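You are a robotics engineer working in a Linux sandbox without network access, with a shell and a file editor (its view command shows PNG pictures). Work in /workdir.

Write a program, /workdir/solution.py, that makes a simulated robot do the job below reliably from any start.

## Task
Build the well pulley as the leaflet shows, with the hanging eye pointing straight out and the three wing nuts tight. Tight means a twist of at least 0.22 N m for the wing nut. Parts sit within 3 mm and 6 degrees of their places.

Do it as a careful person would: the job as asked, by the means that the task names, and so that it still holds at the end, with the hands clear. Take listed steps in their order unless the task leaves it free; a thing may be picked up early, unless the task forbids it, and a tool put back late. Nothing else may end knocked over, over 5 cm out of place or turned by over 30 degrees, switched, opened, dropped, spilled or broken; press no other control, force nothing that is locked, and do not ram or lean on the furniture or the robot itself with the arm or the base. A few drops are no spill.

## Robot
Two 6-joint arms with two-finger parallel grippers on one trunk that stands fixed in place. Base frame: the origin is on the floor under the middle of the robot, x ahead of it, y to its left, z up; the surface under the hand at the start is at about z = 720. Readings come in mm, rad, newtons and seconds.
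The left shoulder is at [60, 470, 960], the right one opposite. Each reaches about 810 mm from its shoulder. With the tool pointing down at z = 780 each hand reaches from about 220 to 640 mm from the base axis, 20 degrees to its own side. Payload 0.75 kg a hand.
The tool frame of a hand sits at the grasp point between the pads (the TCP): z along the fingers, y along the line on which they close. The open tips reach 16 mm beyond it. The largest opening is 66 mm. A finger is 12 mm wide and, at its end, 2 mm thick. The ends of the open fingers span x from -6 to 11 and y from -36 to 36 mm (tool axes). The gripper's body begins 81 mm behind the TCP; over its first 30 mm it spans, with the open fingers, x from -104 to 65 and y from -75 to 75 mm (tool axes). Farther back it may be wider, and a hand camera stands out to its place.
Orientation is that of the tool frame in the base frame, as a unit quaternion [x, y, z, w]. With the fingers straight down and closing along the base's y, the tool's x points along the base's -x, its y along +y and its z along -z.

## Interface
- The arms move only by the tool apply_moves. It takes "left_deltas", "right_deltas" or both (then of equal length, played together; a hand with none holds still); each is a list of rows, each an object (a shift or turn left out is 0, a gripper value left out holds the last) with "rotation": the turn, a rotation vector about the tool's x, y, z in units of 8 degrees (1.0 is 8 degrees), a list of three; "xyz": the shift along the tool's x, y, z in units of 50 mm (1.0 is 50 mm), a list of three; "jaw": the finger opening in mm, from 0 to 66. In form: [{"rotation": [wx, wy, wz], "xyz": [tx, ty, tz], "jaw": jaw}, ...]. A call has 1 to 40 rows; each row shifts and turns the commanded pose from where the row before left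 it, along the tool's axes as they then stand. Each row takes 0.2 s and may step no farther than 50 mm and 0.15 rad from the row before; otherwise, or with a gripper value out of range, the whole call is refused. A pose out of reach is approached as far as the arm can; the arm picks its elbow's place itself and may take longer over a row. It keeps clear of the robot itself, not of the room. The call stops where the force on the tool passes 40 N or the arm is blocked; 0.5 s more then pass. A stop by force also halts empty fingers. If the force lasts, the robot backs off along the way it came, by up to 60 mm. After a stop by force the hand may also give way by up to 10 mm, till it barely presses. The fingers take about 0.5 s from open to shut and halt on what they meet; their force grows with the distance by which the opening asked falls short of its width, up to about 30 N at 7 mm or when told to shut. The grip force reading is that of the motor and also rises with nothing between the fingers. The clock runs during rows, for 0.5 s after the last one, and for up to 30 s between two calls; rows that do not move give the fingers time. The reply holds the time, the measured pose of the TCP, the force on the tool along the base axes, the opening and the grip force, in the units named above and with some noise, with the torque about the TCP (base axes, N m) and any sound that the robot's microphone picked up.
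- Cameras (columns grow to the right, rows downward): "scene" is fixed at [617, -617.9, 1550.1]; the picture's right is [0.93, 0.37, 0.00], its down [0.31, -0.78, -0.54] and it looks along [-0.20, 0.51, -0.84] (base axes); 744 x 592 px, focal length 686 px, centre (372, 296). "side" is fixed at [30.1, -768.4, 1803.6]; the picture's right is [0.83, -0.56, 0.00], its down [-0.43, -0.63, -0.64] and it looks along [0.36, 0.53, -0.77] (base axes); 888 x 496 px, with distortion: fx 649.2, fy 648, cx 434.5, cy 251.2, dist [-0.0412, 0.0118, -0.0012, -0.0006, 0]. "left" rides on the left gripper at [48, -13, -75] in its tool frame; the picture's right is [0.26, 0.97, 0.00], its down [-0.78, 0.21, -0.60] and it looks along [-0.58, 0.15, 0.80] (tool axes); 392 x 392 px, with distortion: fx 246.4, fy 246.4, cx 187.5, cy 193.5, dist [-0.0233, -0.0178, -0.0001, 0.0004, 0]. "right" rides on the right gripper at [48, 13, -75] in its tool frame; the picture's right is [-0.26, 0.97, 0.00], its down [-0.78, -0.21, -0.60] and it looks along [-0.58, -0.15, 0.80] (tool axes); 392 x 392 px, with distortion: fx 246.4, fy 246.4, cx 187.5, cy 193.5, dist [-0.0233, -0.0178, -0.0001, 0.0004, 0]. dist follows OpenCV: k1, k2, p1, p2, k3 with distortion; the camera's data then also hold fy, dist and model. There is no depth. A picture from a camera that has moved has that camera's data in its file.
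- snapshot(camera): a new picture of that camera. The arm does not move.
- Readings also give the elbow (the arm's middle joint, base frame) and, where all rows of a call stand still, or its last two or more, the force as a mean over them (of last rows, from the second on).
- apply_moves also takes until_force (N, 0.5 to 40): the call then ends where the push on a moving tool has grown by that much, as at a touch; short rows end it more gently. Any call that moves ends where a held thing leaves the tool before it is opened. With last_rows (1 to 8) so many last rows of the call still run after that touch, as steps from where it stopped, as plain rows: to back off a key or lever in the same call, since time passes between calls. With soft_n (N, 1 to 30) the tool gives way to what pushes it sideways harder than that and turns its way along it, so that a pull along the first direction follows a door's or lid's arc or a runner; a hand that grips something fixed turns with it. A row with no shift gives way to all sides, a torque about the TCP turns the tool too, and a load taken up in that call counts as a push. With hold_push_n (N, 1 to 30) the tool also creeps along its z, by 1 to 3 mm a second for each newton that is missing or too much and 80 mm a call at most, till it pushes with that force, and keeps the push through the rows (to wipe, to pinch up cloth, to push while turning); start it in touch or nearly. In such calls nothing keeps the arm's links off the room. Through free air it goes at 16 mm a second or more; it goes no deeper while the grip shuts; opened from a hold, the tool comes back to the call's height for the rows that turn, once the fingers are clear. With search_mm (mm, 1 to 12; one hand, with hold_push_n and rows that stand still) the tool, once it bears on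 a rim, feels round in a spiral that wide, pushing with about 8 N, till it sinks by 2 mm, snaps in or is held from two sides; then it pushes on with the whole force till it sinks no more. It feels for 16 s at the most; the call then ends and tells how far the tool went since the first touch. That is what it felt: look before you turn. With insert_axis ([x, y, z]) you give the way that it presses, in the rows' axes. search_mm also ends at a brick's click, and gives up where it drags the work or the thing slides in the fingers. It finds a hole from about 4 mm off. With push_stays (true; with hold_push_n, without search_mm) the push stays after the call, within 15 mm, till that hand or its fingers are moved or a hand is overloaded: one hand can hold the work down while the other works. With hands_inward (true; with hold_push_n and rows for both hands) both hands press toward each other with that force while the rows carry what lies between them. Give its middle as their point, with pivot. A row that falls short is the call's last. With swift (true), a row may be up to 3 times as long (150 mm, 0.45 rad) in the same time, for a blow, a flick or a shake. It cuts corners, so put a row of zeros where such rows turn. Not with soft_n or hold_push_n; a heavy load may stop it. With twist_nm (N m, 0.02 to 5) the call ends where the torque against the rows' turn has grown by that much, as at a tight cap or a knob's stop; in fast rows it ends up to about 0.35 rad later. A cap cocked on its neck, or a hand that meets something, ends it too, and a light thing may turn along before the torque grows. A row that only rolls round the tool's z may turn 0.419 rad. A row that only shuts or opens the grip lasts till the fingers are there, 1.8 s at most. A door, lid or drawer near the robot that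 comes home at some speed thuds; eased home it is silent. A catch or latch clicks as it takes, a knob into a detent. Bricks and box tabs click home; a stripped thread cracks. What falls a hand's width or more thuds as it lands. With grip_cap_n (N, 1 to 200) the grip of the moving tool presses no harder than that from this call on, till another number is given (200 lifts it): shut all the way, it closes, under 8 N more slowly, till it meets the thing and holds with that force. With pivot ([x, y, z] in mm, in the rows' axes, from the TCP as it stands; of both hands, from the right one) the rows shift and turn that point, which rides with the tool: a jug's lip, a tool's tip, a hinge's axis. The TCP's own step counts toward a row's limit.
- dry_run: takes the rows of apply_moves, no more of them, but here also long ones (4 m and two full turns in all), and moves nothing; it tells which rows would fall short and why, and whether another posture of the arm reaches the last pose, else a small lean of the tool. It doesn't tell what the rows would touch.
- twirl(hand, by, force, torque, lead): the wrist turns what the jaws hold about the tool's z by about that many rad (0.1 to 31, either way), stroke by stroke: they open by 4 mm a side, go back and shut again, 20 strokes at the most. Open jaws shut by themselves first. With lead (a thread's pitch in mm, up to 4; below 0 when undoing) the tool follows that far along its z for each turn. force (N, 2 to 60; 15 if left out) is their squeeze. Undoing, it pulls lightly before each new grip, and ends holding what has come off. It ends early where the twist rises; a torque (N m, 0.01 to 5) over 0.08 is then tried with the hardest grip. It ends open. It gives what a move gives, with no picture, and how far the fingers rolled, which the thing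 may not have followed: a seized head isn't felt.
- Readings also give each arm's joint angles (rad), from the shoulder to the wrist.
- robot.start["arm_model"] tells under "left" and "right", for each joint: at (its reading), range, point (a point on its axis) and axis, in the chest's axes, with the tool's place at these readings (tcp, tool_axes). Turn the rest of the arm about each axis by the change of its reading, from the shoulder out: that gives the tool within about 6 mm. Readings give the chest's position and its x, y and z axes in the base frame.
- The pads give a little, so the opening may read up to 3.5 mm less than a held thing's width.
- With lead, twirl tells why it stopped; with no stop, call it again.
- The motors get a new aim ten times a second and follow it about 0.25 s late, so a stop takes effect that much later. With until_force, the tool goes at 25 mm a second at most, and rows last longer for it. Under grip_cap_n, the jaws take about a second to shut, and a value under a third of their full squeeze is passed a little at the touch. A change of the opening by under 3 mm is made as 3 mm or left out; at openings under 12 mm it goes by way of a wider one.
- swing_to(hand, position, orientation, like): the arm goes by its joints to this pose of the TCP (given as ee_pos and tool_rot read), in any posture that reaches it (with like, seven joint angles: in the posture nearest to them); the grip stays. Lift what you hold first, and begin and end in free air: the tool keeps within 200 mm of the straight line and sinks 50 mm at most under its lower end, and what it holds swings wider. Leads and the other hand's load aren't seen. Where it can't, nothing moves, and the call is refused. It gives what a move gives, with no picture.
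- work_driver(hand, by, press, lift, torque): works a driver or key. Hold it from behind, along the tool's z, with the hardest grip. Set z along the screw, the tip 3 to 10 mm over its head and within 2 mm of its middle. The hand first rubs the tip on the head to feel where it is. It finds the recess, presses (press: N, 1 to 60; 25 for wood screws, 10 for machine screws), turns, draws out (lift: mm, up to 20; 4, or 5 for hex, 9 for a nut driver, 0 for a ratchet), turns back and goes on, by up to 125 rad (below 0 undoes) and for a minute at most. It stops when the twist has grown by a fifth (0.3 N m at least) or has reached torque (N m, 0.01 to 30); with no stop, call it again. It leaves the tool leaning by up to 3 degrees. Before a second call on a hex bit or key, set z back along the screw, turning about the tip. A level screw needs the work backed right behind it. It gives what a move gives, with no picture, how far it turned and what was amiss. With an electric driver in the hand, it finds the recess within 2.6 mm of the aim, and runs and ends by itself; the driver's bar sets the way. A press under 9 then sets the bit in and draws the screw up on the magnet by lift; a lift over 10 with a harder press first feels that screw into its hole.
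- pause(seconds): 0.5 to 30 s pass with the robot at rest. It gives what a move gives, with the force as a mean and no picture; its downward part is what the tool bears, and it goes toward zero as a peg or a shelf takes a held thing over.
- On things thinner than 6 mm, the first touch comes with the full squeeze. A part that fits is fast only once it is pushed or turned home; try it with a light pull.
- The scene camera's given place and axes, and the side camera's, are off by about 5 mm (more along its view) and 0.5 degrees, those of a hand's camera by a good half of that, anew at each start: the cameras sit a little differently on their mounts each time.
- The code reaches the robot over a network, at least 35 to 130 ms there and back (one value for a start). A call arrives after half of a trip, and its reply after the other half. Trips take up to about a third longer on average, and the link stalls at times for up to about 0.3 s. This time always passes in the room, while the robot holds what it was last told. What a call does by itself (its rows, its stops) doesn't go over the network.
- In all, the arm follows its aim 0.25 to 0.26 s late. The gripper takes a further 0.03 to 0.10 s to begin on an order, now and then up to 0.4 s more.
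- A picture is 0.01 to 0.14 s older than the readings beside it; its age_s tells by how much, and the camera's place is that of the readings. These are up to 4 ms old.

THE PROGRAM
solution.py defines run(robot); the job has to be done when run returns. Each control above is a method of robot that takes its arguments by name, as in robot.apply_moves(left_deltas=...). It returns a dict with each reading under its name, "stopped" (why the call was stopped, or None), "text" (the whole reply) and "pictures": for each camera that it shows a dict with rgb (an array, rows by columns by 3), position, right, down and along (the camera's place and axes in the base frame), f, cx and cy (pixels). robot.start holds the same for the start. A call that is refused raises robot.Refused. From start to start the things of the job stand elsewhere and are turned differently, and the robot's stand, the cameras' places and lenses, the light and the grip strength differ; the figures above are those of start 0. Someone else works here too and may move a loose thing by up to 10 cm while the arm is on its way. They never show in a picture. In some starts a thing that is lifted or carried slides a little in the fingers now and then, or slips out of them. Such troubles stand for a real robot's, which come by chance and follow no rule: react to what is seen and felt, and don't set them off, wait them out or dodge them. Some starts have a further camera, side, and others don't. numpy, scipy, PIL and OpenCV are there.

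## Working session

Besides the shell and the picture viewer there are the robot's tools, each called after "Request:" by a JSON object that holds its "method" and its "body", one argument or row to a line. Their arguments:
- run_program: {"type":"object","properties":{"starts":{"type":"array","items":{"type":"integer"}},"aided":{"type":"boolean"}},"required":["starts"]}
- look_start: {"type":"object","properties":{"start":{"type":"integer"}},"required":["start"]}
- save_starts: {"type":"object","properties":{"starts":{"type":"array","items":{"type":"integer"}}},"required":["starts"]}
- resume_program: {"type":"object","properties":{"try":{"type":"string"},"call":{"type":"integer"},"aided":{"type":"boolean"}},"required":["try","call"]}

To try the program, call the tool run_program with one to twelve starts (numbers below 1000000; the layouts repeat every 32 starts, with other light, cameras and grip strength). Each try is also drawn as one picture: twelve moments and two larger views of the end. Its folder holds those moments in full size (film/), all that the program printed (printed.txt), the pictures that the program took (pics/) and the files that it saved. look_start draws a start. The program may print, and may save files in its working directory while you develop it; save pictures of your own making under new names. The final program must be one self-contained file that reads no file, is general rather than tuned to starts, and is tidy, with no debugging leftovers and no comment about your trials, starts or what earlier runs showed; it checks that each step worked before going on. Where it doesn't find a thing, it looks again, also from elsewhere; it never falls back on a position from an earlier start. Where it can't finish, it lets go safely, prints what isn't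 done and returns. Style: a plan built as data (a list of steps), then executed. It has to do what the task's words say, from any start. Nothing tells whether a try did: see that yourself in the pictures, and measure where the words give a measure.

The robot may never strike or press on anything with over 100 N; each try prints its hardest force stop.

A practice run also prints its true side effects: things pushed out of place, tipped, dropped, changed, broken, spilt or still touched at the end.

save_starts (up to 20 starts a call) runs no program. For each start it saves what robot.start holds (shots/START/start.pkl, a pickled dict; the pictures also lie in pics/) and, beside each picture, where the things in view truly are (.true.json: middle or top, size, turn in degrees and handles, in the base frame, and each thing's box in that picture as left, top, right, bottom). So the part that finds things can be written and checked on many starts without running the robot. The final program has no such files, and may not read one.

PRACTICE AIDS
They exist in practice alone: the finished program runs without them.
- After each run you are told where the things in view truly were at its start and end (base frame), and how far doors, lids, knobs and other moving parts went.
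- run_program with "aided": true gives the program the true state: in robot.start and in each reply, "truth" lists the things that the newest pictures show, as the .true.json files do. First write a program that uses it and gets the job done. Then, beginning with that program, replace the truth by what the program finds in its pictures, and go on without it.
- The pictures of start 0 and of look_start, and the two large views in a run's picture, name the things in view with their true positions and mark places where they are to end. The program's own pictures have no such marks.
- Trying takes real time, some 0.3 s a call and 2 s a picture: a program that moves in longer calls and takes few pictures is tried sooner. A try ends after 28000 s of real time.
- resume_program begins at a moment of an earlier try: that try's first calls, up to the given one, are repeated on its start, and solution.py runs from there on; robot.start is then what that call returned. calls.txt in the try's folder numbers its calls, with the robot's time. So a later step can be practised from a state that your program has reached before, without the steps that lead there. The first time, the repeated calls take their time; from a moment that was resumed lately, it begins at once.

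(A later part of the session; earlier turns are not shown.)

```bash
cd /workdir; cat src/p6_finding.py src/p7_scout.py
```

```text
# ------------------------------------------------------------------------------------------------------- finding

@dataclass(frozen=True)
class Looks:
    """A part's material, and how it comes to rest: turns about its x and y and the period of its yaw, in degrees."""
    tint: str
    rests: tuple


LOOKS = {
    "studded strap": Looks("pale", ((0, 0, 180),)),
    "drilled strap": Looks("pale", ((0, 0, 180),)),
    "wheel": Looks("red", ((0, 0, 90), (12, 0, 360))),
    "eye": Looks("black", ((0, 5, 360), (0, 19, 360), (90, -15, 360))),
    "washer": Looks("pale", ((0, 0, 1),)),
    "bush": Looks("brass", ((0, 0, 1), (90, 0, 180))),
    "sleeve": Looks("black", ((0, 0, 1), (90, 0, 180))),
    "nut": Looks("grey", ((0, 0, 180), (85, 0, 360), (117, 0, 360), (170, 0, 360))),
}
GROUNDS = {"mat": "rubber", "parts board": "wood", "wheel board": "wood"}
# The red wheels on the leaflet: across it, up along it, half width and half height.
PRINTED_WHEELS = [(152, 239, 28, 18), (-152, 120, 33, 19), (-59, 133, 25, 18), (43, 130, 24, 18), (146, 125, 23, 13),
                  (-112, 52, 34, 24), (87, 76, 26, 10), (87, 28, 26, 10)]


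def turns(vectors):
    """The rotation matrices of many rotation vectors."""
    angles = norm(vectors, axis=1)[:, None, None]
    K = cross(np.eye(3), unit(vectors)[:, None])
    return np.eye(3) + np.sin(angles) * K + (1 - np.cos(angles)) * K @ K


def spread_directions(count):
    heights = 1 - (2 * np.arange(count) + 1) / count
    return np.array([level(2.39996 * i) * np.sqrt(1 - h * h) + Z * h for i, h in enumerate(heights)])


def climb(judge, pose, centre, steps, rounds=7):
    """Improves a pose by trying ever smaller changes to it; judge scores a stack of poses."""
    random = np.random.default_rng(0)
    for shrink in 0.75 ** np.arange(rounds):
        twists = random.normal(size=(120, 6)) * vec(*steps) * shrink
        R = turns(twists[:, 3:]) @ pose.R
        scores = judge(Pose(pose.out(centre) + twists[:, :3] - R @ centre, R))
        twist = twists[np.argsort(scores)[-10:]].mean(0)
        pose = pose.turned(rot(twist[3:]), pose.out(centre)).shifted(twist[:3])
    return pose


class Overhead(View):
    """A view as if its camera had looked straight down. Its layers hold the evidence for edges and materials."""

    HEIGHT = TABLE + 10

    def __init__(self, view, cell, corner, size):
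        eye = view.pose.p
        rise = eye[2] - self.HEIGHT
        xs, ys = (corner[i] + cell * np.arange(size[i]) for i in (0, 1))
        ground = np.dstack([*np.meshgrid(xs, ys[::-1]), np.full(size[::-1], self.HEIGHT)])
        super().__init__(view.name, {
            "rgb": sample(view.rgb, view.pixels(ground)), "position": eye, "right": X, "down": -Y, "along": -Z,
            "f": rise / cell, "cx": (eye[0] - xs[0]) / cell + 0.5, "cy": (ys[-1] - eye[1]) / cell + 0.5}, None, None)
        slant = norm(ground - eye, axis=2) / rise
        self.free &= view.shows(ground) & (slant < 1.9)
        self.weight = cv2.erode(self.free, np.ones((3, 3))) * np.minimum(1, 1.6 / slant ** 2)
        self.tints = {material: self.tint(material) for material in TINTS}
        clutter = cv2.blur(self.ridges().mean(0), (15, 15))
        coded = np.clip(self.colour * 80 + 40, 0, 255).astype(np.uint8)
        stands_out = ramp(norm(coded - cv2.medianBlur(coded, int(30 / cell) * 2 + 1).astype(np.float32), axis=2), 6, 14)
        materials = [tint * (1 if material == "pale" else stands_out) - 0.6 for material, tint in self.tints.items()]
        self.layers = np.rint(100 * self.weight * np.array([*(self.ridges() - 0.15 - clutter), *materials])).astype(np.int8)
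        self._ridges = self.colour = None

    def cover(self, shape, pose):
        """Takes away the evidence that a known thing accounts for."""
        covered = np.zeros_like(self.free)
        for solid in shape.solids:
            corners = pose.out(solid)
            corners[:, 2] = np.minimum(corners[:, 2], self.pose.p[2] - 20)
            cv2.fillConvexPoly(covered, cv2.convexHull(np.rint(self.pixels(corners)).astype(np.int32)), 1)
        covered = cv2.dilate(covered, np.ones((3, 3))) > 0
        self.layers[:, covered] = -12 * self.weight[covered]
        for tint in self.tints.values():
            tint[covered] = 0

    def pixels(self, points):
        offsets = points - self.pose.p
        return offsets[..., :2] * (self.f * (-1, 1)) / offsets[..., 2:] + self.middle


class Sketch:
    """A part's outline from all sides, as a fixed number of points, and some points inside it."""

    SIDES = spread_directions(400)
    POINTS = 56

    def __init__(self, kind):
        self.shape, self.looks = SHAPES[kind], LOOKS[kind]
        self.outlines = np.full((len(self.SIDES), 2, self.POINTS, 3), np.nan)
        inside = np.random.default_rng(0).uniform(self.shape.corners.min(0), self.shape.corners.max(0), (4000, 3))
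        self.core = inside[(self.shape.distance(inside) < -1.2) & (norm(inside[:, :2], axis=1) > 6)][:20]
        self.rests = [rot(Z * yaw) @ rot(Y * pitch * DEG) @ rot(X * tilt * DEG) for tilt, pitch, period in self.looks.rests
                      for yaw in np.arange(0, period * DEG, 4 / self.shape.radius)]
        leans = [rot(vec(x, y, 0) * DEG) for x in (-18, 0, 18) for y in (-18, 0, 18)] if self.shape.radius < 50 else [np.eye(3)]
        self.leanings = [rest @ lean for rest in self.rests for lean in leans]

    def resting(self, turns, levels):
        """The poses, with the centre over the origin, in which the part's lowest point has these heights."""
        R = np.array(turns)
        lowest = (R[:, 2] @ (self.shape.corners - self.shape.centre).T).min(1)
        return Pose(np.vstack([np.outer(TABLE + height - lowest, Z) - R @ self.shape.centre for height in levels]),
                    np.tile(R, (len(levels), 1, 1)))

    def _outlines_from(self, sides):
        for side in np.unique(sides[np.isnan(self.outlines[sides, 0, 0, 0])]):
            points, tangents, outward, lengths = self.shape.outline(self.shape.centre + 300 * self.SIDES[side])
            shares = np.cumsum(lengths * norm(cross(tangents, self.SIDES[side]), axis=1) * (1 + outward.any(1)))
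            picked = np.searchsorted(shares, (np.arange(self.POINTS) + 0.5) / self.POINTS * shares[-1])
            self.outlines[side] = points[picked], points[picked] + tangents[picked]
        return self.outlines[sides]

    def cells(self, overhead, poses):
        """The layer, row and column at which each point of the sketch lies, for a stack of poses."""
        sights = overhead.pose.p - poses.p - poses.R @ self.shape.centre
        outlines = self._outlines_from((np.einsum("kj,kji->ki", sights, poses.R) @ self.SIDES.T).argmax(1))
        onward = poses.R.transpose(0, 2, 1)
        pixels, ahead = (overhead.pixels(outlines[:, i] @ onward + poses.p[:, None]) for i in (0, 1))
        along = ahead - pixels
        bins = np.rint(np.arctan2(along[..., 0], -along[..., 1]) * BINS / np.pi).astype(int) % BINS
        pixels = np.rint(np.hstack([pixels, overhead.pixels(self.core @ onward + poses.p[:, None])])).astype(int)
        tint = np.full((len(bins), len(self.core)), BINS + list(TINTS).index(self.looks.tint))
        return np.hstack([bins, tint]), pixels[..., 1], pixels[..., 0]


SKETCHES = {kind: Sketch(kind) for kind in LOOKS}


@dataclass
class Sighting:
    """A pose at which pictures seem to show a part, and how clearly they do."""
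    pose: Pose
    merit: float


class Search:
    """A search of some views over a rectangle of the table, from corner low to corner high."""

    TILE = 32

    def __init__(self, views, low, high, cell, margin=130):
        self.cell, self.low = cell, vec(*low[:2])
        self.tiles = np.ceil((vec(*high[:2]) - self.low) / cell / self.TILE).astype(int)
        self.margin = int(margin / cell)
        self.size = self.tiles * self.TILE + 2 * self.margin
        self.overheads = [Overhead(view, cell, self.low - self.margin * cell, self.size) for view in views]
        self.taken = []

    def cover(self, shape, pose):
        self.taken.append((shape, pose))
        for overhead in self.overheads:
            overhead.cover(shape, pose)

    def ground(self, column, row):
        return np.r_[self.low + self.cell * (vec(column, self.size[1] - 1 - row) - self.margin), 0]

    def find_ground(self, kind, low_y, high_y):
        """The likeliest pose of the mat or a board between two values of y, and how well the pictures bear it out."""
        tint, size = GROUNDS[kind], np.ptp(SHAPES[kind].corners, axis=0)[:2]
        weights = sum(overhead.weight for overhead in self.overheads)
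        gap = cv2.getStructuringElement(cv2.MORPH_ELLIPSE, (int(30 / self.cell) * 2 + 1,) * 2)
        shares = sum(overhead.weight * (cv2.morphologyEx(overhead.tints[tint], cv2.MORPH_CLOSE, gap) - 0.5)
                     for overhead in self.overheads) / (weights + 0.3)
        steps = np.arange(-int(norm(size) / 2 / self.cell) - 8, int(norm(size) / 2 / self.cell) + 9) * self.cell
        offsets = np.dstack(np.meshgrid(steps, -steps))
        ys = self.ground(0, 0)[1] - self.cell * np.arange(self.size[1])[:, None]
        found = []
        for yaw in np.arange(-135, -44, 3) * DEG:
            beyond = (np.abs(offsets @ rot(Z * yaw)[:2, :2]) - size / 2).max(2)
            kernel = np.where(np.abs(beyond) < 20, -np.sign(beyond), 0.2 * (beyond < 0))
            scores = cv2.filter2D(shares, -1, kernel / np.abs(kernel).sum(), borderType=cv2.BORDER_CONSTANT)
            scores *= (ys > low_y) & (ys < high_y)
            row, column = np.unravel_index(scores.argmax(), scores.shape)
            found.append(Sighting(flat(self.ground(column, row) + Z * TABLE, yaw), 2 * scores[row, column]))
        return max(found, key=lambda sighting: sighting.merit)

    def _lookup(self, sketch, poses):
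        """The summed evidence for each of a stack of poses, and the number of pictures that show it."""
        evidence, witnesses = np.zeros((2, len(poses.p)))
        for overhead in self.overheads:
            layers, rows, columns = sketch.cells(overhead, poses)
            rows, columns = np.clip(rows, 0, self.size[1] - 1), np.clip(columns, 0, self.size[0] - 1)
            evidence += overhead.layers[layers, rows, columns].mean(1) / 100
            witnesses += overhead.weight[rows, columns].mean(1)
        return evidence, witnesses

    def _sweep(self, sketch, poses):
        """For each tile the best of some poses, at the best place in it, with its evidence."""
        half, found = self.TILE // 2, []
        witnesses = cv2.blur(sum(overhead.weight for overhead in self.overheads), (int(sketch.shape.radius / self.cell),) * 2)
        for i, j in np.ndindex(*self.tiles):
            column, row = self.margin + vec(i, j).astype(int) * self.TILE + half
            placed = poses.shifted(self.ground(column, row))
            scores = np.zeros((len(poses.p), self.TILE, self.TILE), np.int32)
            for overhead in self.overheads:
                if overhead.weight[row - half:row + half, column - half:column + half].mean() > 0.1:
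                    windows = np.lib.stride_tricks.sliding_window_view(overhead.layers, (self.TILE,) * 2, (1, 2))
                    layers, rows, columns = sketch.cells(overhead, placed)
                    rows, columns = (np.clip(index - half, 0, limit - 1)
                                     for index, limit in zip((rows, columns), windows.shape[1:]))
                    for point in range(0, layers.shape[1], 8):
                        some = np.s_[:, point:point + 8]
                        scores += windows[layers[some], rows[some], columns[some]].sum(1, dtype=np.int16)
            scores = scores / (1 + witnesses[row - half:row + half, column - half:column + half])
            for top, left in ((0, 0), (0, half), (half, 0), (half, half)):
                quarter = scores[:, top:top + half, left:left + half]
                k, r, c = np.unravel_index(quarter.argmax(), quarter.shape)
                found.append((quarter[k, r, c], placed[k].shifted(vec(left + c - half, half - top - r, 0) * self.cell)))
        return [pose for _, pose in sorted(found, key=lambda each: -each[0])]

    def refine(self, kind, pose):
        sketch = SKETCHES[kind]
        steps = vec(1.2, 1.2, 1.8, *[2 / sketch.shape.radius] * 3) * max(self.cell, 1)
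        pose = climb(lambda poses: self._lookup(sketch, poses)[0], pose, sketch.shape.centre, steps)
        # A straight edge or a plain patch bears out a shifted pose as well; a part doesn't.
        shifted = pose.shifted(np.array([Z * 0] + [level(a) * 0.35 * sketch.shape.radius for a in np.arange(24) * 15 * DEG]))
        evidence, witnesses = self._lookup(sketch, Pose(shifted.p, np.tile(pose.R, (25, 1, 1))))
        return Sighting(pose, (evidence[0] - 0.6 * max(evidence[1:].max(), 0)) / (witnesses[0] + 1))

    def sightings(self, kind, count, levels, leaning=False):
        """The likeliest poses of a kind of part with its lowest point about so high over the table, best first."""
        sketch, found = SKETCHES[kind], []
        for pose in self._sweep(sketch, sketch.resting(sketch.leanings if leaning else sketch.rests, levels))[:6 * count]:
            if len(found) < count and not overlaps(kind, pose, self.taken + [(sketch.shape, each.pose) for each in found]):
                found.append(self.refine(kind, pose))
        return sorted(found, key=lambda sighting: -sighting.merit)


def overlaps(kind, pose, pairs):
    """Whether a part at a pose would take up the place of one of some (shape, pose) pairs."""
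    own, core = SHAPES[kind], pose.out(SKETCHES[kind].core)
    return any((shape.distance(where.into(core)) < 1.5).mean() > 0.3
               or shape is own and norm((where.out(own.centre) - pose.out(own.centre))[:2]) < 0.6 * min(own.radius, 25)
               for shape, where in pairs)


def find_leaflet(views):
    """The pose of the leaflet, from the red wheels printed on it, and how well the pictures bear it out."""
    rings = [(u + scale * a * np.cos(turn), w + scale * b * np.sin(turn), sign) for scale, sign in ((0.65, 1), (1.7, -1))
             for u, w, a, b in PRINTED_WHEELS for turn in np.arange(6) * np.pi / 3]
    across, up, signs = np.array(rings).T
    points = np.outer(across, X) + np.outer(up, vec(0, np.sin(30 * DEG), np.cos(30 * DEG)))
    reds = [cv2.GaussianBlur(view.tint("red") * view.free, (0, 0), 2) for view in views]

    def judge(poses):
        placed = points @ poses.R.transpose(0, 2, 1) + poses.p[:, None]
        return sum(sample(red, view.pixels(placed)) @ signs for view, red in zip(views, reds)) * 2 / len(points)

    poses = stack([flat((x, y, TABLE), yaw * DEG) for x in range(480, 760, 10) for y in range(-230, 260, 12)
                   for yaw in range(-110, -60, 10)])
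    pose = climb(judge, poses[judge(poses).argmax()], Z * 0, (8, 8, 0, 0, 0, 0.07), 10)
    return Sighting(pose, judge(pose[None])[0])


KINDS = ["mat", "parts board", "wheel board", "leaflet", "studded strap", "drilled strap", "wheel", "eye", "washer",
         "washer", "bush", "sleeve", "nut", "nut", "nut"]
HOMES = {"mat": KINDS[4:5], "wheel board": KINDS[5:7], "parts board": KINDS[7:]}
# Places from which the left hand surveys the table (the right one mirrors them): x, y, yaw and tilt in degrees.
RASTERS = [[(410, 430, -10, -5), (440, 290, 30, -5), (320, 270, -20, -5), (320, 110, 10, -5), (440, 120, -30, -5),
            (390, 150, -25, 22)],
           [(310, 430, 20, -5), (450, 380, -50, -10), (380, 250, 0, 10), (450, 190, 50, -10), (340, 40, -10, 5),
            (420, 60, 0, 22)]]
WORK_AREA = vec(250, -540), vec(690, 520)
LOW_LEVELS, HIGH_LEVELS = (1, 8, 16), (25, 35, 47)
PLAIN = 0.12        # the merit from which a sighting counts


class Scout(Rig):
    """Moves the hands about the room and finds the things in it."""

    def __init__(self, robot):
        super().__init__(robot, KINDS)
        self.mat, self.parts_board, self.wheel_board, self.leaflet, self.base = self.tracker.things[:5]

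    def all(self, kind):
        return [thing for thing in self.tracker.things if thing.kind == kind]

    def held(self, hand):
        return next((thing for thing in self.tracker.known() if thing.holder is hand), None)

    def room(self, *without):
        """The known things. Beyond them to both sides, the table is taken to be cluttered."""
        things = [thing for thing in self.tracker.known() if not isinstance(thing.holder, Hand)]
        pairs = [(thing.shape, self.where(thing)) for thing in things if thing not in without]
        for side, board in ((1, self.wheel_board), (-1, self.parts_board)):
            if board.pose is not None:
                edge = max(side * board.pose.p[1] + 90, *(side * self.where(thing).p[1] for thing in things)) + 110
                pairs.append((SHAPES["clutter"], flat((board.pose.p[0] + 200, side * edge, TABLE), np.pi * (side < 0))))
        return Room(pairs)

    # Moving about

    def go(self, hand, q, jaw=None):
        thing = self.held(hand)
        self.follow(hand, plan_way(hand, self.room(), q, thing and (thing.shape, thing.pose)), jaw)

    def park(self, hand):
        home = vec(0.25 if hand is self.right else -0.25, -0.25, 2.0, 0, 1.35, 0)
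        if np.abs(hand.q - home).max() > 0.15:
            self.go(hand, home)

    def travel(self, hand, tool, jaw=None):
        """Takes a hand to a pose, with the other one out of the way."""
        self.park(self.left if hand is self.right else self.right)
        q = hand.solve(tool)
        if not hand.reaches(q):
            raise Trouble(f"the {hand.name} hand cannot reach {tool.p.round()}")
        self.go(hand, q, jaw)

    def rise(self, hand, height):
        """Lifts a hand straight up, and draws it in where the arm would come out straight."""
        goal = hand.tool.shifted(Z * height)
        for _ in range(12):
            if hand.reaches(hand.solve(goal)):
                break
            goal = goal.shifted(-Z * height / 20 - 2 * level(hand.q[0]))
        self.straight(hand, goal, 6)

    # Finding

    def look_at(self, points, distance, but=None, hands=None):
        """Pictures of some points, each from another side; they also correct what is known of the other things."""
        views, sights = [], []
        for point in points:
            hand, tool, sight = plan_look(hands or self.hands.values(), self.room(but), point, distance, sights[-2:])
            if hand is not None:
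                self.travel(hand, tool, None if self.held(hand) else 66)
                views.append(self.look(hand, [thing for thing in self.tracker.known() if thing is not but]))
                sights.append(sight)
        return views

    def look_over(self, centre, but=None):
        corners = [vec(centre[0] + x, centre[1] + y, TABLE + 10) for x, y in ((-70, -70), (70, -70), (70, 70), (-70, 70), (0, 0))]
        return self.look_at(corners, 215, but)

    def raster(self, number):
        views = []
        for hand, side in ((self.left, 1), (self.right, -1)):
            for x, y, yaw, tilt in RASTERS[number % len(RASTERS)]:
                self.travel(hand, Pose(vec(x, side * y, 930), hand_axes(side * yaw * DEG, tilt * DEG)), 66)
                views.append(self.view(hand))
        return views

    def search(self, views, low, high, cell, but=None):
        search = Search(views, low, high, cell)
        for thing in self.tracker.known():
            if thing is not but and thing.kind not in GROUNDS:
                search.cover(thing.shape, self.where(thing))
        return search

    def find_grounds(self, views):
        """Finds the boards, which calibrate the arms, and then the leaflet and the mat."""
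        def accept(thing, sighting, least, doubt):
            if sighting.merit < least:
                raise Trouble(f"the {thing.kind} is not to be seen")
            self.tracker.put(thing, sighting.pose, vec(doubt, doubt, 0.1, 0.001, 0.001, doubt / 180))

        search = Search(views, *WORK_AREA, 4, 60)
        accept(self.parts_board, search.find_ground("parts board", -500, -50), 0.3, 20)
        accept(self.wheel_board, search.find_ground("wheel board", 50, 500), 0.3, 20)
        self.tracker.update(views, [self.parts_board, self.wheel_board], rough=True)
        if min(self.parts_board.support, self.wheel_board.support) < 0.6:
            raise Trouble("the pictures do not agree on where the boards are")
        accept(self.leaflet, find_leaflet(views), 0.7, 0)
        search = Search(views, *WORK_AREA, 4, 60)
        search.cover(self.leaflet.shape, self.leaflet.pose)
        accept(self.mat, search.find_ground("mat", -200, 200), 0.3, 8)
        for name in ("right", "left"):
            self.tracker.update([view for view in views if view.name == name], [self.mat])
        self.tracker.update(views, [])
        accept(self.leaflet, find_leaflet(views), 0.7, 0)

    def adopt(self, thing, pose, views):
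        """Starts to track a thing that has been sighted."""
        spread = vec(1, 1, 1, *[1.2 / thing.shape.radius] * 3)
        if thing is self.base:
            pose = pose @ flat(Z * 0, np.pi * (pose.yaw > 0))
            if self.on_mat(pose):
                pose, spread[2:5] = flat((*pose.p[:2], TABLE + 5), pose.yaw), (0.1, 0.001, 0.001)
        self.tracker.put(thing, pose, spread, seen_by=min(views, key=lambda view: norm(view.pose.p - pose.p)))

    def on_mat(self, pose):
        ends = self.mat.pose.into(pose.out(np.outer((-PITCH, PITCH), X)))
        return bool(np.all(np.abs(ends[:, :2]) < (132, 75)) and pose.tilt < 3 * DEG and pose.p[2] < TABLE + 8.5)

    def find_parts(self, things, views, low, high, levels=LOW_LEVELS):
        """Searches pictures for those of some things that are missing."""
        search = self.search(views, low, high, 1.5)
        for kind in dict.fromkeys(thing.kind for thing in things):
            missing = [thing for thing in things if thing.kind == kind and thing.pose is None]
            for sighting in search.sightings(kind, 2 * len(missing) + 3, levels) if missing else []:
                if missing and sighting.merit > PLAIN and not overlaps(kind, sighting.pose, search.taken):
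                    self.adopt(missing.pop(), sighting.pose, views)
                    search.cover(SHAPES[kind], sighting.pose)

    def survey(self):
        """Finds the mat, the boards, the leaflet and the parts about them."""
        for number in range(3):
            views = self.raster(number)
            saved = self.tracker.state()
            try:
                self.find_grounds(views)
                break
            except Trouble:
                self.tracker.restore(saved)
                if number == 2:
                    raise
        for home, kinds in HOMES.items():
            centre = self.all(home)[0].pose.p
            near = views + (self.look_over(centre) if home == "parts board" else [])
            self.tracker.update(views, [])
            self.find_parts([thing for thing in self.tracker.things if thing.kind in kinds], near,
                            centre - (165, 165, 0), centre + (165, 165, 0))

    def inspect(self, thing):
        """Looks closely where a loose thing is thought to be, and takes its pose anew. False if it isn't there."""
        centre, radius = thing.pose.out(thing.shape.centre), thing.shape.radius
        lowest = thing.pose.out(thing.shape.corners)[:, 2].min() - TABLE
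        views = []
        for count in (2, 1):
            views += self.look_at([centre] * (len(views) + count), 130 + radius, thing)[len(views):]
            if not views:
                break
            search = self.search(views, centre - 23, centre + 23, 0.75 if radius < 30 else 1.5, thing)
            found = search.sightings(thing.kind, 4, [max(lowest + change, 0) for change in (-4, 1)], leaning=True)
            if found and found[0].merit > 1.3 * PLAIN:
                self.adopt(thing, found[0].pose, views)
                self.tracker.update(views, [thing])
                if thing.support > 0.4:
                    return True
        thing.pose = None
        return False

    def locate(self, thing):
        """Makes sure where a loose thing is: where it was last seen, near there or anywhere on the table."""
        last = None if thing.pose is None else thing.pose.p
        if last is not None and self.inspect(thing):
            return
        for number in range(last is None, 3):
            views = self.raster(number) if number else self.look_over(last)
            area = WORK_AREA if number else (last - 165, last + 165)
            for levels in (LOW_LEVELS, HIGH_LEVELS):
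                for sighting in self.search(views, *area, 1.5).sightings(thing.kind, 6, levels)[:2]:
                    if sighting.merit > 0.7 * PLAIN:
                        self.adopt(thing, sighting.pose, views)
                        if self.inspect(thing):
                            return
        raise Trouble(f"the {thing.kind} is nowhere to be seen")
```

```bash
cd /workdir; cat tmp/old_p7.py; cat dev/harness.py; cat dev/mk.sh dev/build.py dev/offline.py dev/f4.py dev/rv.py dev/sub.py tmp/truths.py
```

```text
# ------------------------------------------------------------------------------------------------------- handling

KINDS = ["mat", "parts board", "wheel board", "leaflet", "studded strap", "drilled strap", "wheel", "eye", "bush",
         "sleeve", "washer", "washer", "nut", "nut", "nut"]
NUT_DROP = 4.0      # how far a nut slips on to a stud before its thread bears
HOPS = [level(2.4 * i) * radius for i, radius in enumerate((0, 0, 0.7, 0.7, 0.7, 1.3, 1.3, 1.3, 1.3, 2, 2, 2, 2))]


@dataclass(frozen=True)
class Seat:
    """Where a part belongs, in the studded strap's axes: along it, and over its foot."""
    kind: str
    along: float
    height: float


class Builder(Rig):
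    """Takes the parts and puts them on the studs."""

    def __init__(self, robot):
        super().__init__(robot, KINDS)
        self.base = self.all("studded strap")[0]
        self.seated = {}

    def all(self, kind):
        return [thing for thing in self.tracker.things if thing.kind == kind]

    def assembly(self):
        return [self.base] + [thing for thing in self.tracker.known() if thing.holder is self.base]

    def room(self, *without):
        return Room([(thing.shape, self.where(thing)) for thing in self.tracker.known()
                     if thing not in without and not isinstance(thing.holder, Hand)])

    def held(self, hand):
        return next((thing for thing in self.tracker.known() if thing.holder is hand), None)

    # Moving about

    def go(self, hand, q, jaw=None):
        thing = self.held(hand)
        self.follow(hand, plan_way(hand, self.room(), q, thing and (thing.shape, thing.pose)), jaw)

    def park(self, hand):
        home = vec(0.25 if hand is self.right else -0.25, -0.25, 2.0, 0, 1.35, 0)
        if np.abs(hand.q - home).max() > 0.15:
            self.go(hand, home)

    def travel(self, hand, tool, jaw=None):
        """Takes a hand to a pose, with the other one out of the way."""
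        self.park(self.left if hand is self.right else self.right)
        q = hand.solve(tool)
        if not hand.reaches(q):
            raise Trouble(f"the {hand.name} hand cannot reach {tool.p.round()}")
        self.go(hand, q, jaw)

    def rise(self, hand, height):
        """Lifts a hand straight up, or as far as the arm allows."""
        while height > 5 and not hand.reaches(hand.solve(hand.tool.shifted(Z * height))):
            height -= 5
        self.straight(hand, hand.tool.shifted(Z * height), 6)

    def lower(self, hand, goal, point, step=2.0, slack=(0.25, 1.0, 0.8 * DEG)):
        """Lowers a point of the tool to its place at goal, till it is there or bears on something.

        Returns how far above its place the point has stayed.
        """
        def height():
            return (hand.tool.out(point) - goal.out(point))[2]

        forces, push = [], 0.0
        for _ in range(80):
            before = height()
            if before < 0.6:
                break
            wanted = min(step, before) + push
            self.follow(hand, [hand.correction(goal.shifted(Z * (before - wanted)), point, slack)], free=False)
            moved = before - height()
            if moved > 0.4 * min(step, before):
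                forces.append(hand.force[2])
                if not push:
                    hand.learn(hand.sent, moved)
                push = 0.5 * push if moved < step else 0.0
            elif push > 4.5 or (push > 1 and hand.force[2] > np.median(forces or [4]) + 4):
                break
            else:
                push += 1.6
        return height()

    # Taking and leaving

    def take(self, thing, plan):
        hand, grip = plan.hand, plan.grip
        self.tracker.put(thing, self.where(thing) @ plan.like, (1.5, 1.5, 1, 0.03, 0.03, 0.04))

        def tool():
            return thing.pose @ grip.tool

        def above(height):
            goal = tool().shifted(Z * plan.rise)
            return goal.shifted(unit(Z - goal.R[:, 1] * goal.R[2, 1]) * height)

        top = thing.pose.out(thing.shape.corners)[:, 2].max() - tool().out(Z * 16)[2]
        self.travel(hand, above(max(top, 10) + 22), grip.openings[1])
        self.look(hand)
        self.straight(hand, above(top + 5), 8)
        self.look(hand)
        if thing.support < 0.35:
            raise Trouble(f"the {thing.kind} is not where it was seen")
        self.settle(hand, above(top + 4), PAD, (0.8, 2), 3)
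        if self.lower(hand, above(0), PAD, 3.0) > 3:
            raise Trouble(f"the fingers met something on their way to the {thing.kind}")
        self.settle(hand, above(0), PAD, (0.9, 1.2), 3, free=False)
        self.look(hand)
        self.set_jaw(hand, 0)
        if abs(hand.width + 1 - grip.width) > 3.5:
            raise Trouble(f"the fingers shut to {hand.width} mm on the {thing.kind}")
        held = hand.tool.inv() @ thing.pose
        middle = held.out(grip.tool.out(PAD))
        held = held.turned(swing(held.R @ grip.tool.R[:, 1], Y), middle).shifted(-Y * middle[1])
        self.tracker.put(thing, held, (0.7, 0.4, 0.7, 0.015, 0.03, 0.015), hand)
        hand.gripped = hand.width
        self.rise(hand, 45)
        self.check_hold(hand, thing)

    def check_hold(self, hand, thing):
        """Looks at a held thing, which may have slid in the fingers or out of them."""
        if hand.width < hand.gripped - 4:
            raise Trouble(f"the {thing.kind} has slipped out of the fingers")
        self.tracker.doubt(thing, (0.3, 0.05, 0.3, 0.003, 0.015, 0.003))
        self.tracker.doubt(self.base, (0.4, 0.4, 0, 0, 0, 0.003))
        self.look(hand)

    def held_grip(self, hand, thing):
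        return Grip(thing.pose.inv(), hand.gripped)

    def let_go(self, hand, thing, holder=None):
        pose = self.where(thing)
        self.set_jaw(hand, min(hand.gripped + SPARE, 66))
        self.tracker.put(thing, self.where(holder).inv() @ pose if holder else pose, (1, 1, 1, 0.01, 0.01, 0.02), holder)

    def seat_goals(self, seat):
        spins = {"eye": SPINS[:1], "drilled strap": SPINS[::12]}.get(seat.kind, SPINS)
        height = STUD_TOP - NUT_DROP if seat.kind == "nut" else seat.height
        fall = {"washer": 8, "bush": 32, "sleeve": 34, "nut": 0}.get(seat.kind, 3)
        return Goals(self.base.pose @ flat((seat.along, 0, height)) @ spins, np.zeros(len(spins.p)), fall)

    def put_on(self, hand, thing, seat):
        """Lowers a held part over its stud, and lets it go at its seat or as near to it as the hand can come."""
        leave = plan_leaving(hand, self.room(), self.held_grip(hand, thing), self.seat_goals(seat))
        if leave is None:
            raise Trouble(f"the hand cannot bring the {thing.kind} to its stud as it holds it")

        def tool(height):
            goal = self.seat_goals(seat).poses[leave.index]
            return Pose(np.r_[goal.p[:2], self.base.pose.p[2] + height], goal.R) @ thing.pose.inv()

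        slack = (0.25, 1.0, (0.3 if seat.kind == "drilled strap" else 0.8) * DEG)
        bottom = self.seat_goals(seat).poses.p[0, 2] - self.base.pose.p[2] + leave.rise
        self.travel(hand, tool(STUD_TOP + 22))
        self.check_hold(hand, thing)
        self.straight(hand, tool(STUD_TOP + 8), 6)
        for aside in HOPS:
            self.check_hold(hand, thing)
            self.settle(hand, tool(STUD_TOP + 2.5).shifted(aside), thing.pose.p, (0.55, 1.2), 7)
            left = self.lower(hand, tool(STUD_TOP - 6).shifted(aside), thing.pose.p, 2.5, slack)
            self.note_("entry", left, hand, thing, seat)
            self.check_hold(hand, thing)
            self.note_("looked", left, hand, thing, seat)
            if self.where(thing).p[2] - self.base.pose.p[2] < STUD_TOP - 2.4:
                break
            self.rise(hand, 6)
        else:
            raise Trouble(f"the {thing.kind} does not go on to its stud")
        if bottom < STUD_TOP - 8:
            left = self.lower(hand, tool(bottom), thing.pose.p, 3.5, slack)
            self.note_("bottom", left, hand, thing, seat)
        self.let_go(hand, thing, self.base)
        self.tracker.put(thing, flat((seat.along, 0, bottom - leave.rise), thing.pose.yaw),
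                         (0.6, 0.6, 0.5, 0.01, 0.01, 0.04), self.base)
        self.rise(hand, STUD_TOP + 28 - bottom)
        self.tracker.doubt(self.base, (1.5, 1.5, 0, 0, 0, 0.015))
        self.look(hand)
        self.seated[seat] = thing

    def fit(self, seat, thing):
        plan = plan_transfer(self.hands.values(), self.room(thing), thing.kind, self.where(thing),
                             self.seat_goals(seat))
        if plan is None:
            raise Trouble(f"no grip takes the {thing.kind} to its stud")
        self.take(thing, plan)
        self.put_on(plan.hand, thing, seat)
# development harness: imported by the throw-away solution.py
import pickle,os,time,sys,io
import core
from core import *
np.set_printoptions(precision=1,suppress=True,linewidth=200)
KIND={'rubber work mat':('mat',2),'small parts board':('parts board',12),'wheel board':('wheel board',9),'studded strap':('studded strap',28),'drilled strap':('drilled strap',2),'nylon washer':('washer',2),'brass bush':('bush',13),'spacer sleeve':('sleeve',18),'pulley wheel':('wheel',13),'hanging eye':('eye',0),'wing nut':('nut',10),'leaflet':('leaflet',0)}
class Spy:
    """counts calls and logs replies"""
    def __init__(s,robot,n=0):
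        s.r=robot;s.start=robot.start;s.Refused=robot.Refused;s.n=n;s.log=[]
    def __getattr__(s,k):
        f=getattr(s.r,k)
        def g(**kw):
            r=f(**kw);s.n+=1
            s.log.append((s.n,k,kw,{a:b for a,b in r.items() if a!='pictures'}))
            if 'truth' in r: s.truth=r['truth']
            return r
        return g
class P(pickle.Pickler):
    def persistent_id(s,o):
        for k,v in SHAPES.items():
            if o is v: return k
        if isinstance(o,Spy): return '@robot'
class U(pickle.Unpickler):
    robot=None
    def persistent_load(s,k): return s.robot if k=='@robot' else SHAPES[k]
def save(rig,name,*extra):
    with open(f'cp_{name}.pkl','wb') as f: P(f).dump((rig.robot.n,rig,extra))
    print('checkpoint',name,'call',rig.robot.n)
def load(path,robot=None):
    u=U(open(path,'rb'));u.robot=Spy(robot) if robot else None
    n,rig,extra=u.load()
    if robot: rig.robot.n=n
    return (rig,*extra)
def truth_things(robot):
    seen={}
    return [t for t in robot.start['truth'] if t['name'] in KIND]
def from_truth(robot,cls=None):
    robot=Spy(robot);T=truth_things(robot)
    rig=(cls or Rig)(robot,[KIND[t['name']][0] for t in T])
    for th,t in zip(rig.tracker.things,T):
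        if t['tilt']>1: continue
        p=vec(*t['centre']);p[2]=t['foot_top_z'][0] if t['tilt']==0 else p[2]-KIND[t['name']][1]
        if th.kind=='leaflet': p=p-rot(Z*t['yaw']*DEG)@Y*96.5
        rig.tracker.put(th,flat(p,t['yaw']*DEG),(1,1,.1,.001,.001,.01) if t['tilt']==0 else (1,1,1,.02,.02,.02))
    return rig
def kind(rig,k): return [t for t in rig.tracker.things if t.kind==k]
def overlay(v,pairs,z=2,roi=None,mask=False):
    im=cv2.resize(v.rgb,None,fx=z,fy=z,interpolation=cv2.INTER_CUBIC)
    if mask: im[cv2.resize(v.free,im.shape[1::-1],interpolation=0)==0,2]=120
    for i,(sh,p) in enumerate(pairs):
        e=edges_in(v,sh,p,[x for j,x in enumerate(pairs) if j!=i])
        for x,y in np.rint((e.pixels+.5)*z-.5).astype(int): im[y:y+1,x:x+2]=(0,255,0)
    if roi is not None:
        c,h=roi;u=np.clip(np.rint(v.pixels(np.array(c,float))*z).astype(int),h,np.array(im.shape[1::-1])-h);im=im[u[1]-h:u[1]+h,u[0]-h:u[0]+h]
    return im
def tile(ims,n,f='/workdir/tmp/a.png'):
    h=max(i.shape[0] for i in ims);w=max(i.shape[1] for i in ims)
    W=np.zeros((h*((len(ims)+n-1)//n),w*n,3),np.uint8)
    for i,im in enumerate(ims): W[i//n*h:i//n*h+im.shape[0],i%n*w:i%n*w+im.shape[1]]=im
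    cv2.imwrite(f,W[...,::-1])
SHOTS=[]
def shot(rig,hand,things=None,fit=True):
    v=rig.look(hand,things) if fit else rig.view(hand)
    pairs=[(t.kind,rig.where(t)) for t in rig.tracker.known()]
    v._ridges=None;del v.colour
    SHOTS.append((v,pairs,hand.tool))
    return v
def dump(rig):
    pickle.dump((SHOTS,rig.robot.log),open('shots.pkl','wb'))
def tr(rig,name): return [(t['centre'],t['yaw'],t['tilt']) for t in rig.robot.truth if name in t['name']]
def joint_move(rig,hand,goal,**kw):
    q=hand.solve(goal);assert hand.reaches(q),q
    n=np.abs((q-hand.q)*vec(550,550,400,200,200,150)).max()/28
    rig.follow(hand,[hand.q+(q-hand.q)*s for s in eased(n)],**kw)
Builder=globals().get("Builder",Scout)
class Dev(Builder):
    def look(s,hand,things=None):
        v=Builder.look(s,hand,things)
        import copy;w=copy.copy(v);w._ridges=None;w.colour=None
        SHOTS.append((w,[(t.kind,s.where(t)) for t in s.tracker.known()],hand.tool));return v
    def note_(s,tag,left,hand,thing,seat):
        p=s.base.pose.inv()@s.where(thing)
        print(f'  [{s.robot.n}] {tag} left {left:.1f} at',p.p-X*seat.along,'tilt %.1f'%(p.tilt/DEG),'F',hand.force[2],'sup %.2f'%thing.support)
    def take(s,thing,plan):
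        t=s.where(thing)@plan.like@plan.grip.tool
        print(f'[{s.robot.n}] take {thing.kind} {plan.hand.name} cost {plan.cost:.2f} tilt {between(t.axis,-Z)/DEG:.0f} rise {plan.rise:.1f}')
        Builder.take(s,thing,plan);print('  width',plan.hand.width,'sup %.2f'%thing.support,'F',plan.hand.force[2])
def builder_from_truth(robot):
    robot=Spy(robot);rig=Dev(robot);used=set()
    for t in truth_things(robot):
        th=[x for x in rig.all(KIND[t['name']][0]) if id(x) not in used][0];used.add(id(th))
        if t['tilt']>6: continue
        p=vec(*t['centre']);p[2]=t['foot_top_z'][0] if t['tilt']==0 else p[2]-KIND[t['name']][1]
        R=rot(Z*t['yaw']*DEG)
        if th.kind=='leaflet': p=p-R@Y*100.5
        if th.kind=='eye': R=R@rot(Y*t['tilt']*DEG);p=p-R@vec(29,0,17.5)
        rig.tracker.put(th,Pose(p,R),(1,1,.1,.001,.001,.01) if t['tilt']==0 else (1,1,1,.02,.02,.02))
    return rig
def truth_now(rig,*names):
    return [(t['name'].split()[-1],t['centre'],t['yaw'],t['tilt']) for t in rig.robot.truth if any(n in t['name'] for n in names)]
#!/bin/bash
# mk.sh experiment.py : builds a throw-away solution.py that imports the core from a build folder
cd /workdir
B=tmp/b$(date +%s); mkdir -p $B
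cat src/p*.py > $B/core.py; cp dev/harness.py $B/
cp $B/core.py tmp/core.py
( echo "import sys; sys.path.insert(0,'/workdir/$B')"; echo "from harness import *"; cat $1 ) > solution.py
python3 -c "import ast;ast.parse(open('solution.py').read())" && python3 solution.py
import glob,sys
def source(upto='p9'):
    return ''.join(open(f).read() for f in sorted(glob.glob('/workdir/src/p*.py')) if f.split('/')[-1][:2]<=upto)
if __name__=='__main__':
    s=source(sys.argv[1] if len(sys.argv)>1 else 'p9')
    for f in sys.argv[2:]: s+='\n\n'+open(f).read()
    open('/workdir/solution.py','w').write(s)
import sys;sys.path[:0]=['/workdir/tmp','/workdir/dev']
from harness import *
import glob
class Fake:
    Refused=RuntimeError
    def __init__(s,start): s.start=start
def raw(s,n='019'):
    return pickle.load(open(glob.glob(f'/workdir/runs/{n}_start{s}/raw.pkl')[0],'rb'))
def feed(rig,r):
    tag,name,pic,joints,jaws=r
    for n,h in rig.hands.items(): rig._note_joints(h,joints[n])
    v=View(name,pic,joints,jaws);rig.tracker.mask_fingers(v);return v
STARTS=[2,3,9,28,20,12,6,17,5,7]
import sys;sys.path[:0]=['/workdir/dev']
from offline import *
ims=[]
for s in map(int,sys.argv[1:]):
    start,R,err=raw(s);rig=Builder(Fake(start));V=[feed(rig,r) for r in R[:14]];rig.find_grounds(V);print(s,end=' ')
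    for home,kinds in HOMES.items():
        c=rig.all(home)[0].pose.p;rig.find_parts([t for t in rig.tracker.things if t.kind in kinds and t.kind not in('nut','bush','sleeve','eye')],V,c-165,c+165)
    for i in range(14,len(R)-2,3):
        kind,c=R[i][0];c=vec(*c);W=[]
        for r in R[i:i+2]: v=feed(rig,r);rig.tracker.update([v]);W.append(v)
        th=rig.all(kind)[0];t0=time.time();S=rig.search(W,c-23,c+23,.75 if th.shape.radius<30 else 1.5);F=S.sightings(kind,4,(0,5,9),True);f=F[0]
        rig.adopt(th,f.pose,W);rig.tracker.update(W,[th]);t=[t for t in start['truth'] if tuple(t['centre'])==tuple(c)][0]
        print('%s %.0f s%.2f t%.0f:%.0f;'%(kind[:3],100*f.merit,th.support,th.pose.tilt/DEG,t['tilt']),end=' ')
        if abs(th.pose.tilt/DEG-t['tilt'])>6 and kind=='nut' or th.support<.55: ims+=[overlay(v,[(th.shape,th.pose)],2,(c,100)) for v in W]
        th.pose=None
    print('%.1fs'%(time.time()-t0))
if ims: tile(ims,8,'/workdir/tmp/%s.png'%('a' if sys.argv[1]=='2' else 'b'))
import sys;sys.path[:0]=['/workdir/tmp','/workdir/dev']
from harness import *
import glob
def last(n=None):
    return sorted(glob.glob(f'/workdir/runs/{n or "*"}*'))[-1]
def shots(d): return pickle.load(open(d+'/shots.pkl','rb'))
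def show(S,idx,z=2,n=3,half=None,pairs=True,pt=vec(2,0,20)):
    tile([overlay(S[i][0],[(SHAPES[k],p) for k,p in S[i][1]] if pairs else [],z,(S[i][2].out(pt),half) if half else None) for i in idx],n)
import glob
def sub(f,a,b,n=1):
    f=glob.glob(f'/workdir/src/{f}*')[0] if '/' not in f else f
    s=open(f).read();assert s.count(a)>=1,(f,a);assert n==0 or s.count(a)==1,('many',f,a);open(f,'w').write(s.replace(a,b))
def cut(f,a,b,new):
    "replace from the start of a up to the start of b"
    f=glob.glob(f'/workdir/src/{f}*')[0] if '/' not in f else f
    s=open(f).read();i=s.index(a);j=s.index(b,i+1) if b else len(s);open(f,'w').write(s[:i]+new+s[j:])
import json,collections
def truth(s):
    seen={}
    for cam in ('scene','side','left','right'):
        d=json.load(open(f'/workdir/shots/{s}/pics/000_{cam}.true.json'))
        for x in d['things']:
            seen[(x['name'],tuple(x['centre']))]=x
    return list(seen.values())
if __name__=='__main__':
  for s in range(32):
    T=truth(s)
    def g(n): return [x for x in T if x['name']==n]
    f=lambda x:f"({x['centre'][0]:.0f},{x['centre'][1]:.0f},{x['centre'][2]:.0f} y{x['yaw']:.0f} t{x['tilt']})"
    print(s,'strap',f(g('studded strap')[0]),'board',f(g('small parts board')[0]),'leaf',*[(x['centre'][:2],x['yaw']) for x in g('leaflet')],'wheel',f(g('pulley wheel')[0]),'ds',f(g('drilled strap')[0]))
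    print('    bush',*map(f,g('brass bush')),'sleeve',*map(f,g('spacer sleeve')),'eye',*map(f,g('hanging eye')),'nuts',*map(f,g('wing nut')), 'W',*[x['centre'][2] for x in g('nylon washer')])
```

```bash
cd /workdir; ls exp; cat exp/e9.py; echo ------; cat exp/e8.py; echo -----; cat exp/e10.py; ls runs
```

```text
e1.py
e10.py
e2.py
e3.py
e4.py
e5.py
e6.py
e7.py
e8.py
e9.py
def roll(rig,h,to,jaw=None,pace=.41,rest=1,**kw):
    aim=h.aim.copy();n=int(abs(to-aim[5])/pace)+1;rows=[]
    for a in np.linspace(aim[5],to,n+1)[1:]:
        aim=aim.copy();aim[5]=a;rows+=h.rows_for([aim])
    if jaw is not None: rows=[{'jaw':jaw}]+rows
    rig.send(h,rows+[{}]*rest,**kw)
def nutnow(rig,nut): return 'z %.1f yaw %.0f xy %s sup %.2f'%(nut.pose.p[2],nut.pose.yaw/DEG,nut.pose.p[:2],nut.support)+str([t[1:3] for t in truth_now(rig,'nut','studded','eye') if t[1][2]>760 or t[0]!='nut'])
def run(robot):
    rig=builder_from_truth(robot);R=rig.right;L=rig.left;robot=rig.robot
    try:
        for h,s,ps in ((L,1,((400,200,880),(420,130,860),(420,50,860),(400,290,850),(400,100,860))),(R,-1,((400,-300,880),(440,-250,860),(420,-150,860),(400,-290,830),(380,-100,860)))):
            for p,(yaw,tilt) in zip(ps,((0,0),(-50,-10),(-40,0),(-90,0),(-140,0))):
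                rig.travel(h,Pose(vec(*p),hand_axes(s*yaw*DEG,tilt*DEG)),50);rig.look(h)
        W=rig.all('washer');nut=[t for t in rig.all('nut') if t.pose][0]
        for i,(seat,th) in enumerate(((Seat('washer',0,4),W[0]),(Seat('bush',0,8),None),(Seat('wheel',0,8),None),(Seat('washer',0,35),W[1]),(Seat('sleeve',-75,4),None),(Seat('eye',75,4),None),(Seat('drilled strap',0,39),None),(Seat('nut',75,43),nut))):
            th=th or rig.all(seat.kind)[0];t0=time.time()
            rig.fit(seat,th);print('  done',th.pose.p,'sup %.2f'%th.support)
        print(nutnow(rig,nut));h=R
        def tool(height,turn):
            p=rig.where(nut);return Pose(p.p+Z*(height+16),hand_axes(p.yaw+turn))
        def best(turn,want): return min((abs(h.solve(tool(8,turn+k*np.pi))[5]-want),turn+k*np.pi) for k in (0,1))[1]
        k=best(0,-1.9)
        rig.travel(h,tool(30,k),50);rig.look(h);rig.straight(h,tool(12,k),5);rig.look(h)
        rig.settle(h,tool(7,k),within=(.7,1));q0=h.aim[5];print('q5',q0,nutnow(rig,nut))
        for i in range(16):
            roll(rig,h,min(q0+np.pi+.75,2.9),23);a=(h.width,h.torque[2],(h.aim-h.q)[5]/DEG)
            roll(rig,h,q0,50)
            rig.tracker.doubt(nut,(.2,.2,.6,.01,.01,.25));rig.tracker.doubt(rig.base,(.5,.5,0,0,0,.01));rig.look(h);print(i,np.round(a,2).tolist(),nutnow(rig,nut))
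            if nut.pose.p[2]<44.3: break
            if i%3==2: k=best(0,-1.9);rig.settle(h,tool(7,k),within=(.7,1));q0=h.aim[5]
        done=False
        for i in range(4):
            k=best(np.pi/2,-1.5);rig.straight(h,tool(5,k),10) if abs(wrap(heading(-h.tool.R[:,0])-rig.where(nut).yaw-k))<.2 else roll(rig,h,h.solve(tool(5,k))[5]);rig.look(h);rig.settle(h,tool(5,k),within=(.6,1));rig.set_jaw(h,0);print('pinch',h.width,h.torque[2]);q0=h.aim[5];T=[]
            while h.aim[5]<min(2.8,q0+np.pi):
                roll(rig,h,h.aim[5]+.15,rest=3);T.append((round(h.aim[5]-q0,2),h.torque[2].item(),round((h.aim-h.q)[5]/DEG,1)))
                if abs(h.torque[2])>.25: rig.view(h);T.append(truth_now(rig,'studded')[0][2])
                if abs(h.torque[2])>.9 or sum(isinstance(t,float) for t in T)>6 or 'crack' in rig.reply['text']: done=True;break
            print(str(T).replace('np.float64','').replace(' ',''));turned=h.aim[5]-q0
            rig.set_jaw(h,50);nut.pose=nut.pose.turned(rot(-Z*turned));rig.tracker.doubt(nut,(.2,.2,.6,.01,.01,.25));rig.tracker.doubt(rig.base,(2,2,0,0,0,.1));rig.look(h);print(nutnow(rig,nut))
            if done: break
        print(rig.reply['text'][-300:])
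        rig.rise(h,50)
    finally: dump(rig)
------
def nudge(rig,h,d):
    t=h.tool.p-h.shoulder;side=unit(cross(Z,t));a=d@side
    if abs(a)>.15:
        if np.sign(a)!=h.way[0]: d=d+side*np.sign(a)*norm(t[:2])*h.drag[0,1]*1.5
        h.way[0]=np.sign(a)
    step=h.command.R.T@d;h.command=h.command.shifted(d);h.aim=h.inverse(h.command)
    rig.send(h,[dict(xyz=(step/50).tolist()),{}])
def run(robot):
    rig,=load('/workdir/runs/012_start21/cp_surveyed.pkl',robot);R=rig.right;L=rig.left
    rng=np.random.default_rng(1);P=Z*20
    for i in range(16):
        while 1:
            g=Pose(vec(*rng.uniform((380,-200,830),(480,-30,850))),hand_axes(rng.uniform(-180,180)*DEG,rng.choice([0,10,30,50,-40])*DEG))
            if R.strain(g)<2.5 and rig.room().gap(BODY,g.shifted(-Z*15))>10: break
        rig.travel(R,g.shifted(Z*22),30);rig.straight(R,g.shifted(Z*4),6)
        miss=lambda:g.out(P)-R.tool.out(P);tr=[]
        for k in range(7):
            m=miss();tr.append(norm(m[:2]))
            if i%2==0 and tr[-1]>2.5 and k==0: rig.follow(R,[R.correction(g.shifted(Z*2),P,(.2,1,.8*DEG))])
            elif i%2==0: nudge(rig,R,np.r_[m[:2]*.9,-.3])
            else: rig.follow(R,[R.correction(g,P,(.2,1,.8*DEG))])
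        tr.append(norm(miss()[:2]));dn=[];z0=miss()[2]
        for k in range(4):
            m=miss()
            if i%2==0: nudge(rig,R,np.r_[m[:2]*.5,-2])
            else: rig.follow(R,[R.correction(g.shifted(-Z*(m[2]+2)),P,(.25,1,.8*DEG))])
            dn.append(norm(miss()[:2]))
        print('BA'[i%2],'tilt %.0f'%(between(g.axis,-Z)/DEG),np.array(tr),'z %.1f'%-z0,np.array(dn),'sank %.1f'%(miss()[2]-z0),'ang %.1f'%(norm(rotvec(g.R.T@R.tool.R))/DEG))
-----
RASTER=[(300,430,20),(440,440,-15),(440,290,30),(300,270,-20),(310,110,10),(440,120,-30)]
def run(robot):
    rig=builder_from_truth(robot);R=rig.right;L=rig.left;robot=rig.robot;raw=[]
    def snap(h,tag):
        pic=robot.snapshot(camera=h.name)['pictures'][h.name]
        rig._note_joints(h,h.inverse(camera_pose(pic)@h.mount.inv()))
        raw.append((tag,h.name,pic,{k:v.copy() for k,v in rig.joints().items()},{n:e.width for n,e in rig.hands.items()}))
        v=View(h.name,*raw[-1][2:]);rig.tracker.mask_fingers(v);rig.tracker.update([v])
    try:
        for h,s in ((L,1),(R,-1)):
            for x,y,yaw in RASTER:
                rig.travel(h,Pose(vec(x,s*y,930),hand_axes(s*yaw*DEG,-5*DEG)),66);snap(h,'survey')
            rig.travel(h,Pose(vec(390,s*150,930),hand_axes(-s*25*DEG,22*DEG)),66);snap(h,'survey')
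        for t in truth_things(robot):
            k=KIND[t['name']][0]
            if k=='nut' or (k in('bush','sleeve','eye') and t['tilt']>6):
                sights=[]
                for i in range(3):
                    h,tool,sight=plan_look([R],rig.room(),vec(*t['centre']),155,sights);sights.append(sight)
                    rig.travel(h,tool);snap(h,(k,tuple(t['centre'])))
    finally:
        pickle.dump(({k:v for k,v in robot.start.items()},raw,[a.errors for a in rig.hands.values()]),open('raw.pkl','wb'))
003_start3
004_start3
005_start3
005_start36
006_start21
006_start3
006_start4
007_start21
008_start21
009_start21
010_start21
011_start21
012_start21
013_start21
014_start21
015_start21
016_start21
017_start21
018_start21
019_start12
019_start17
019_start2
019_start20
019_start28
019_start3
019_start5
019_start6
019_start7
019_start9
```

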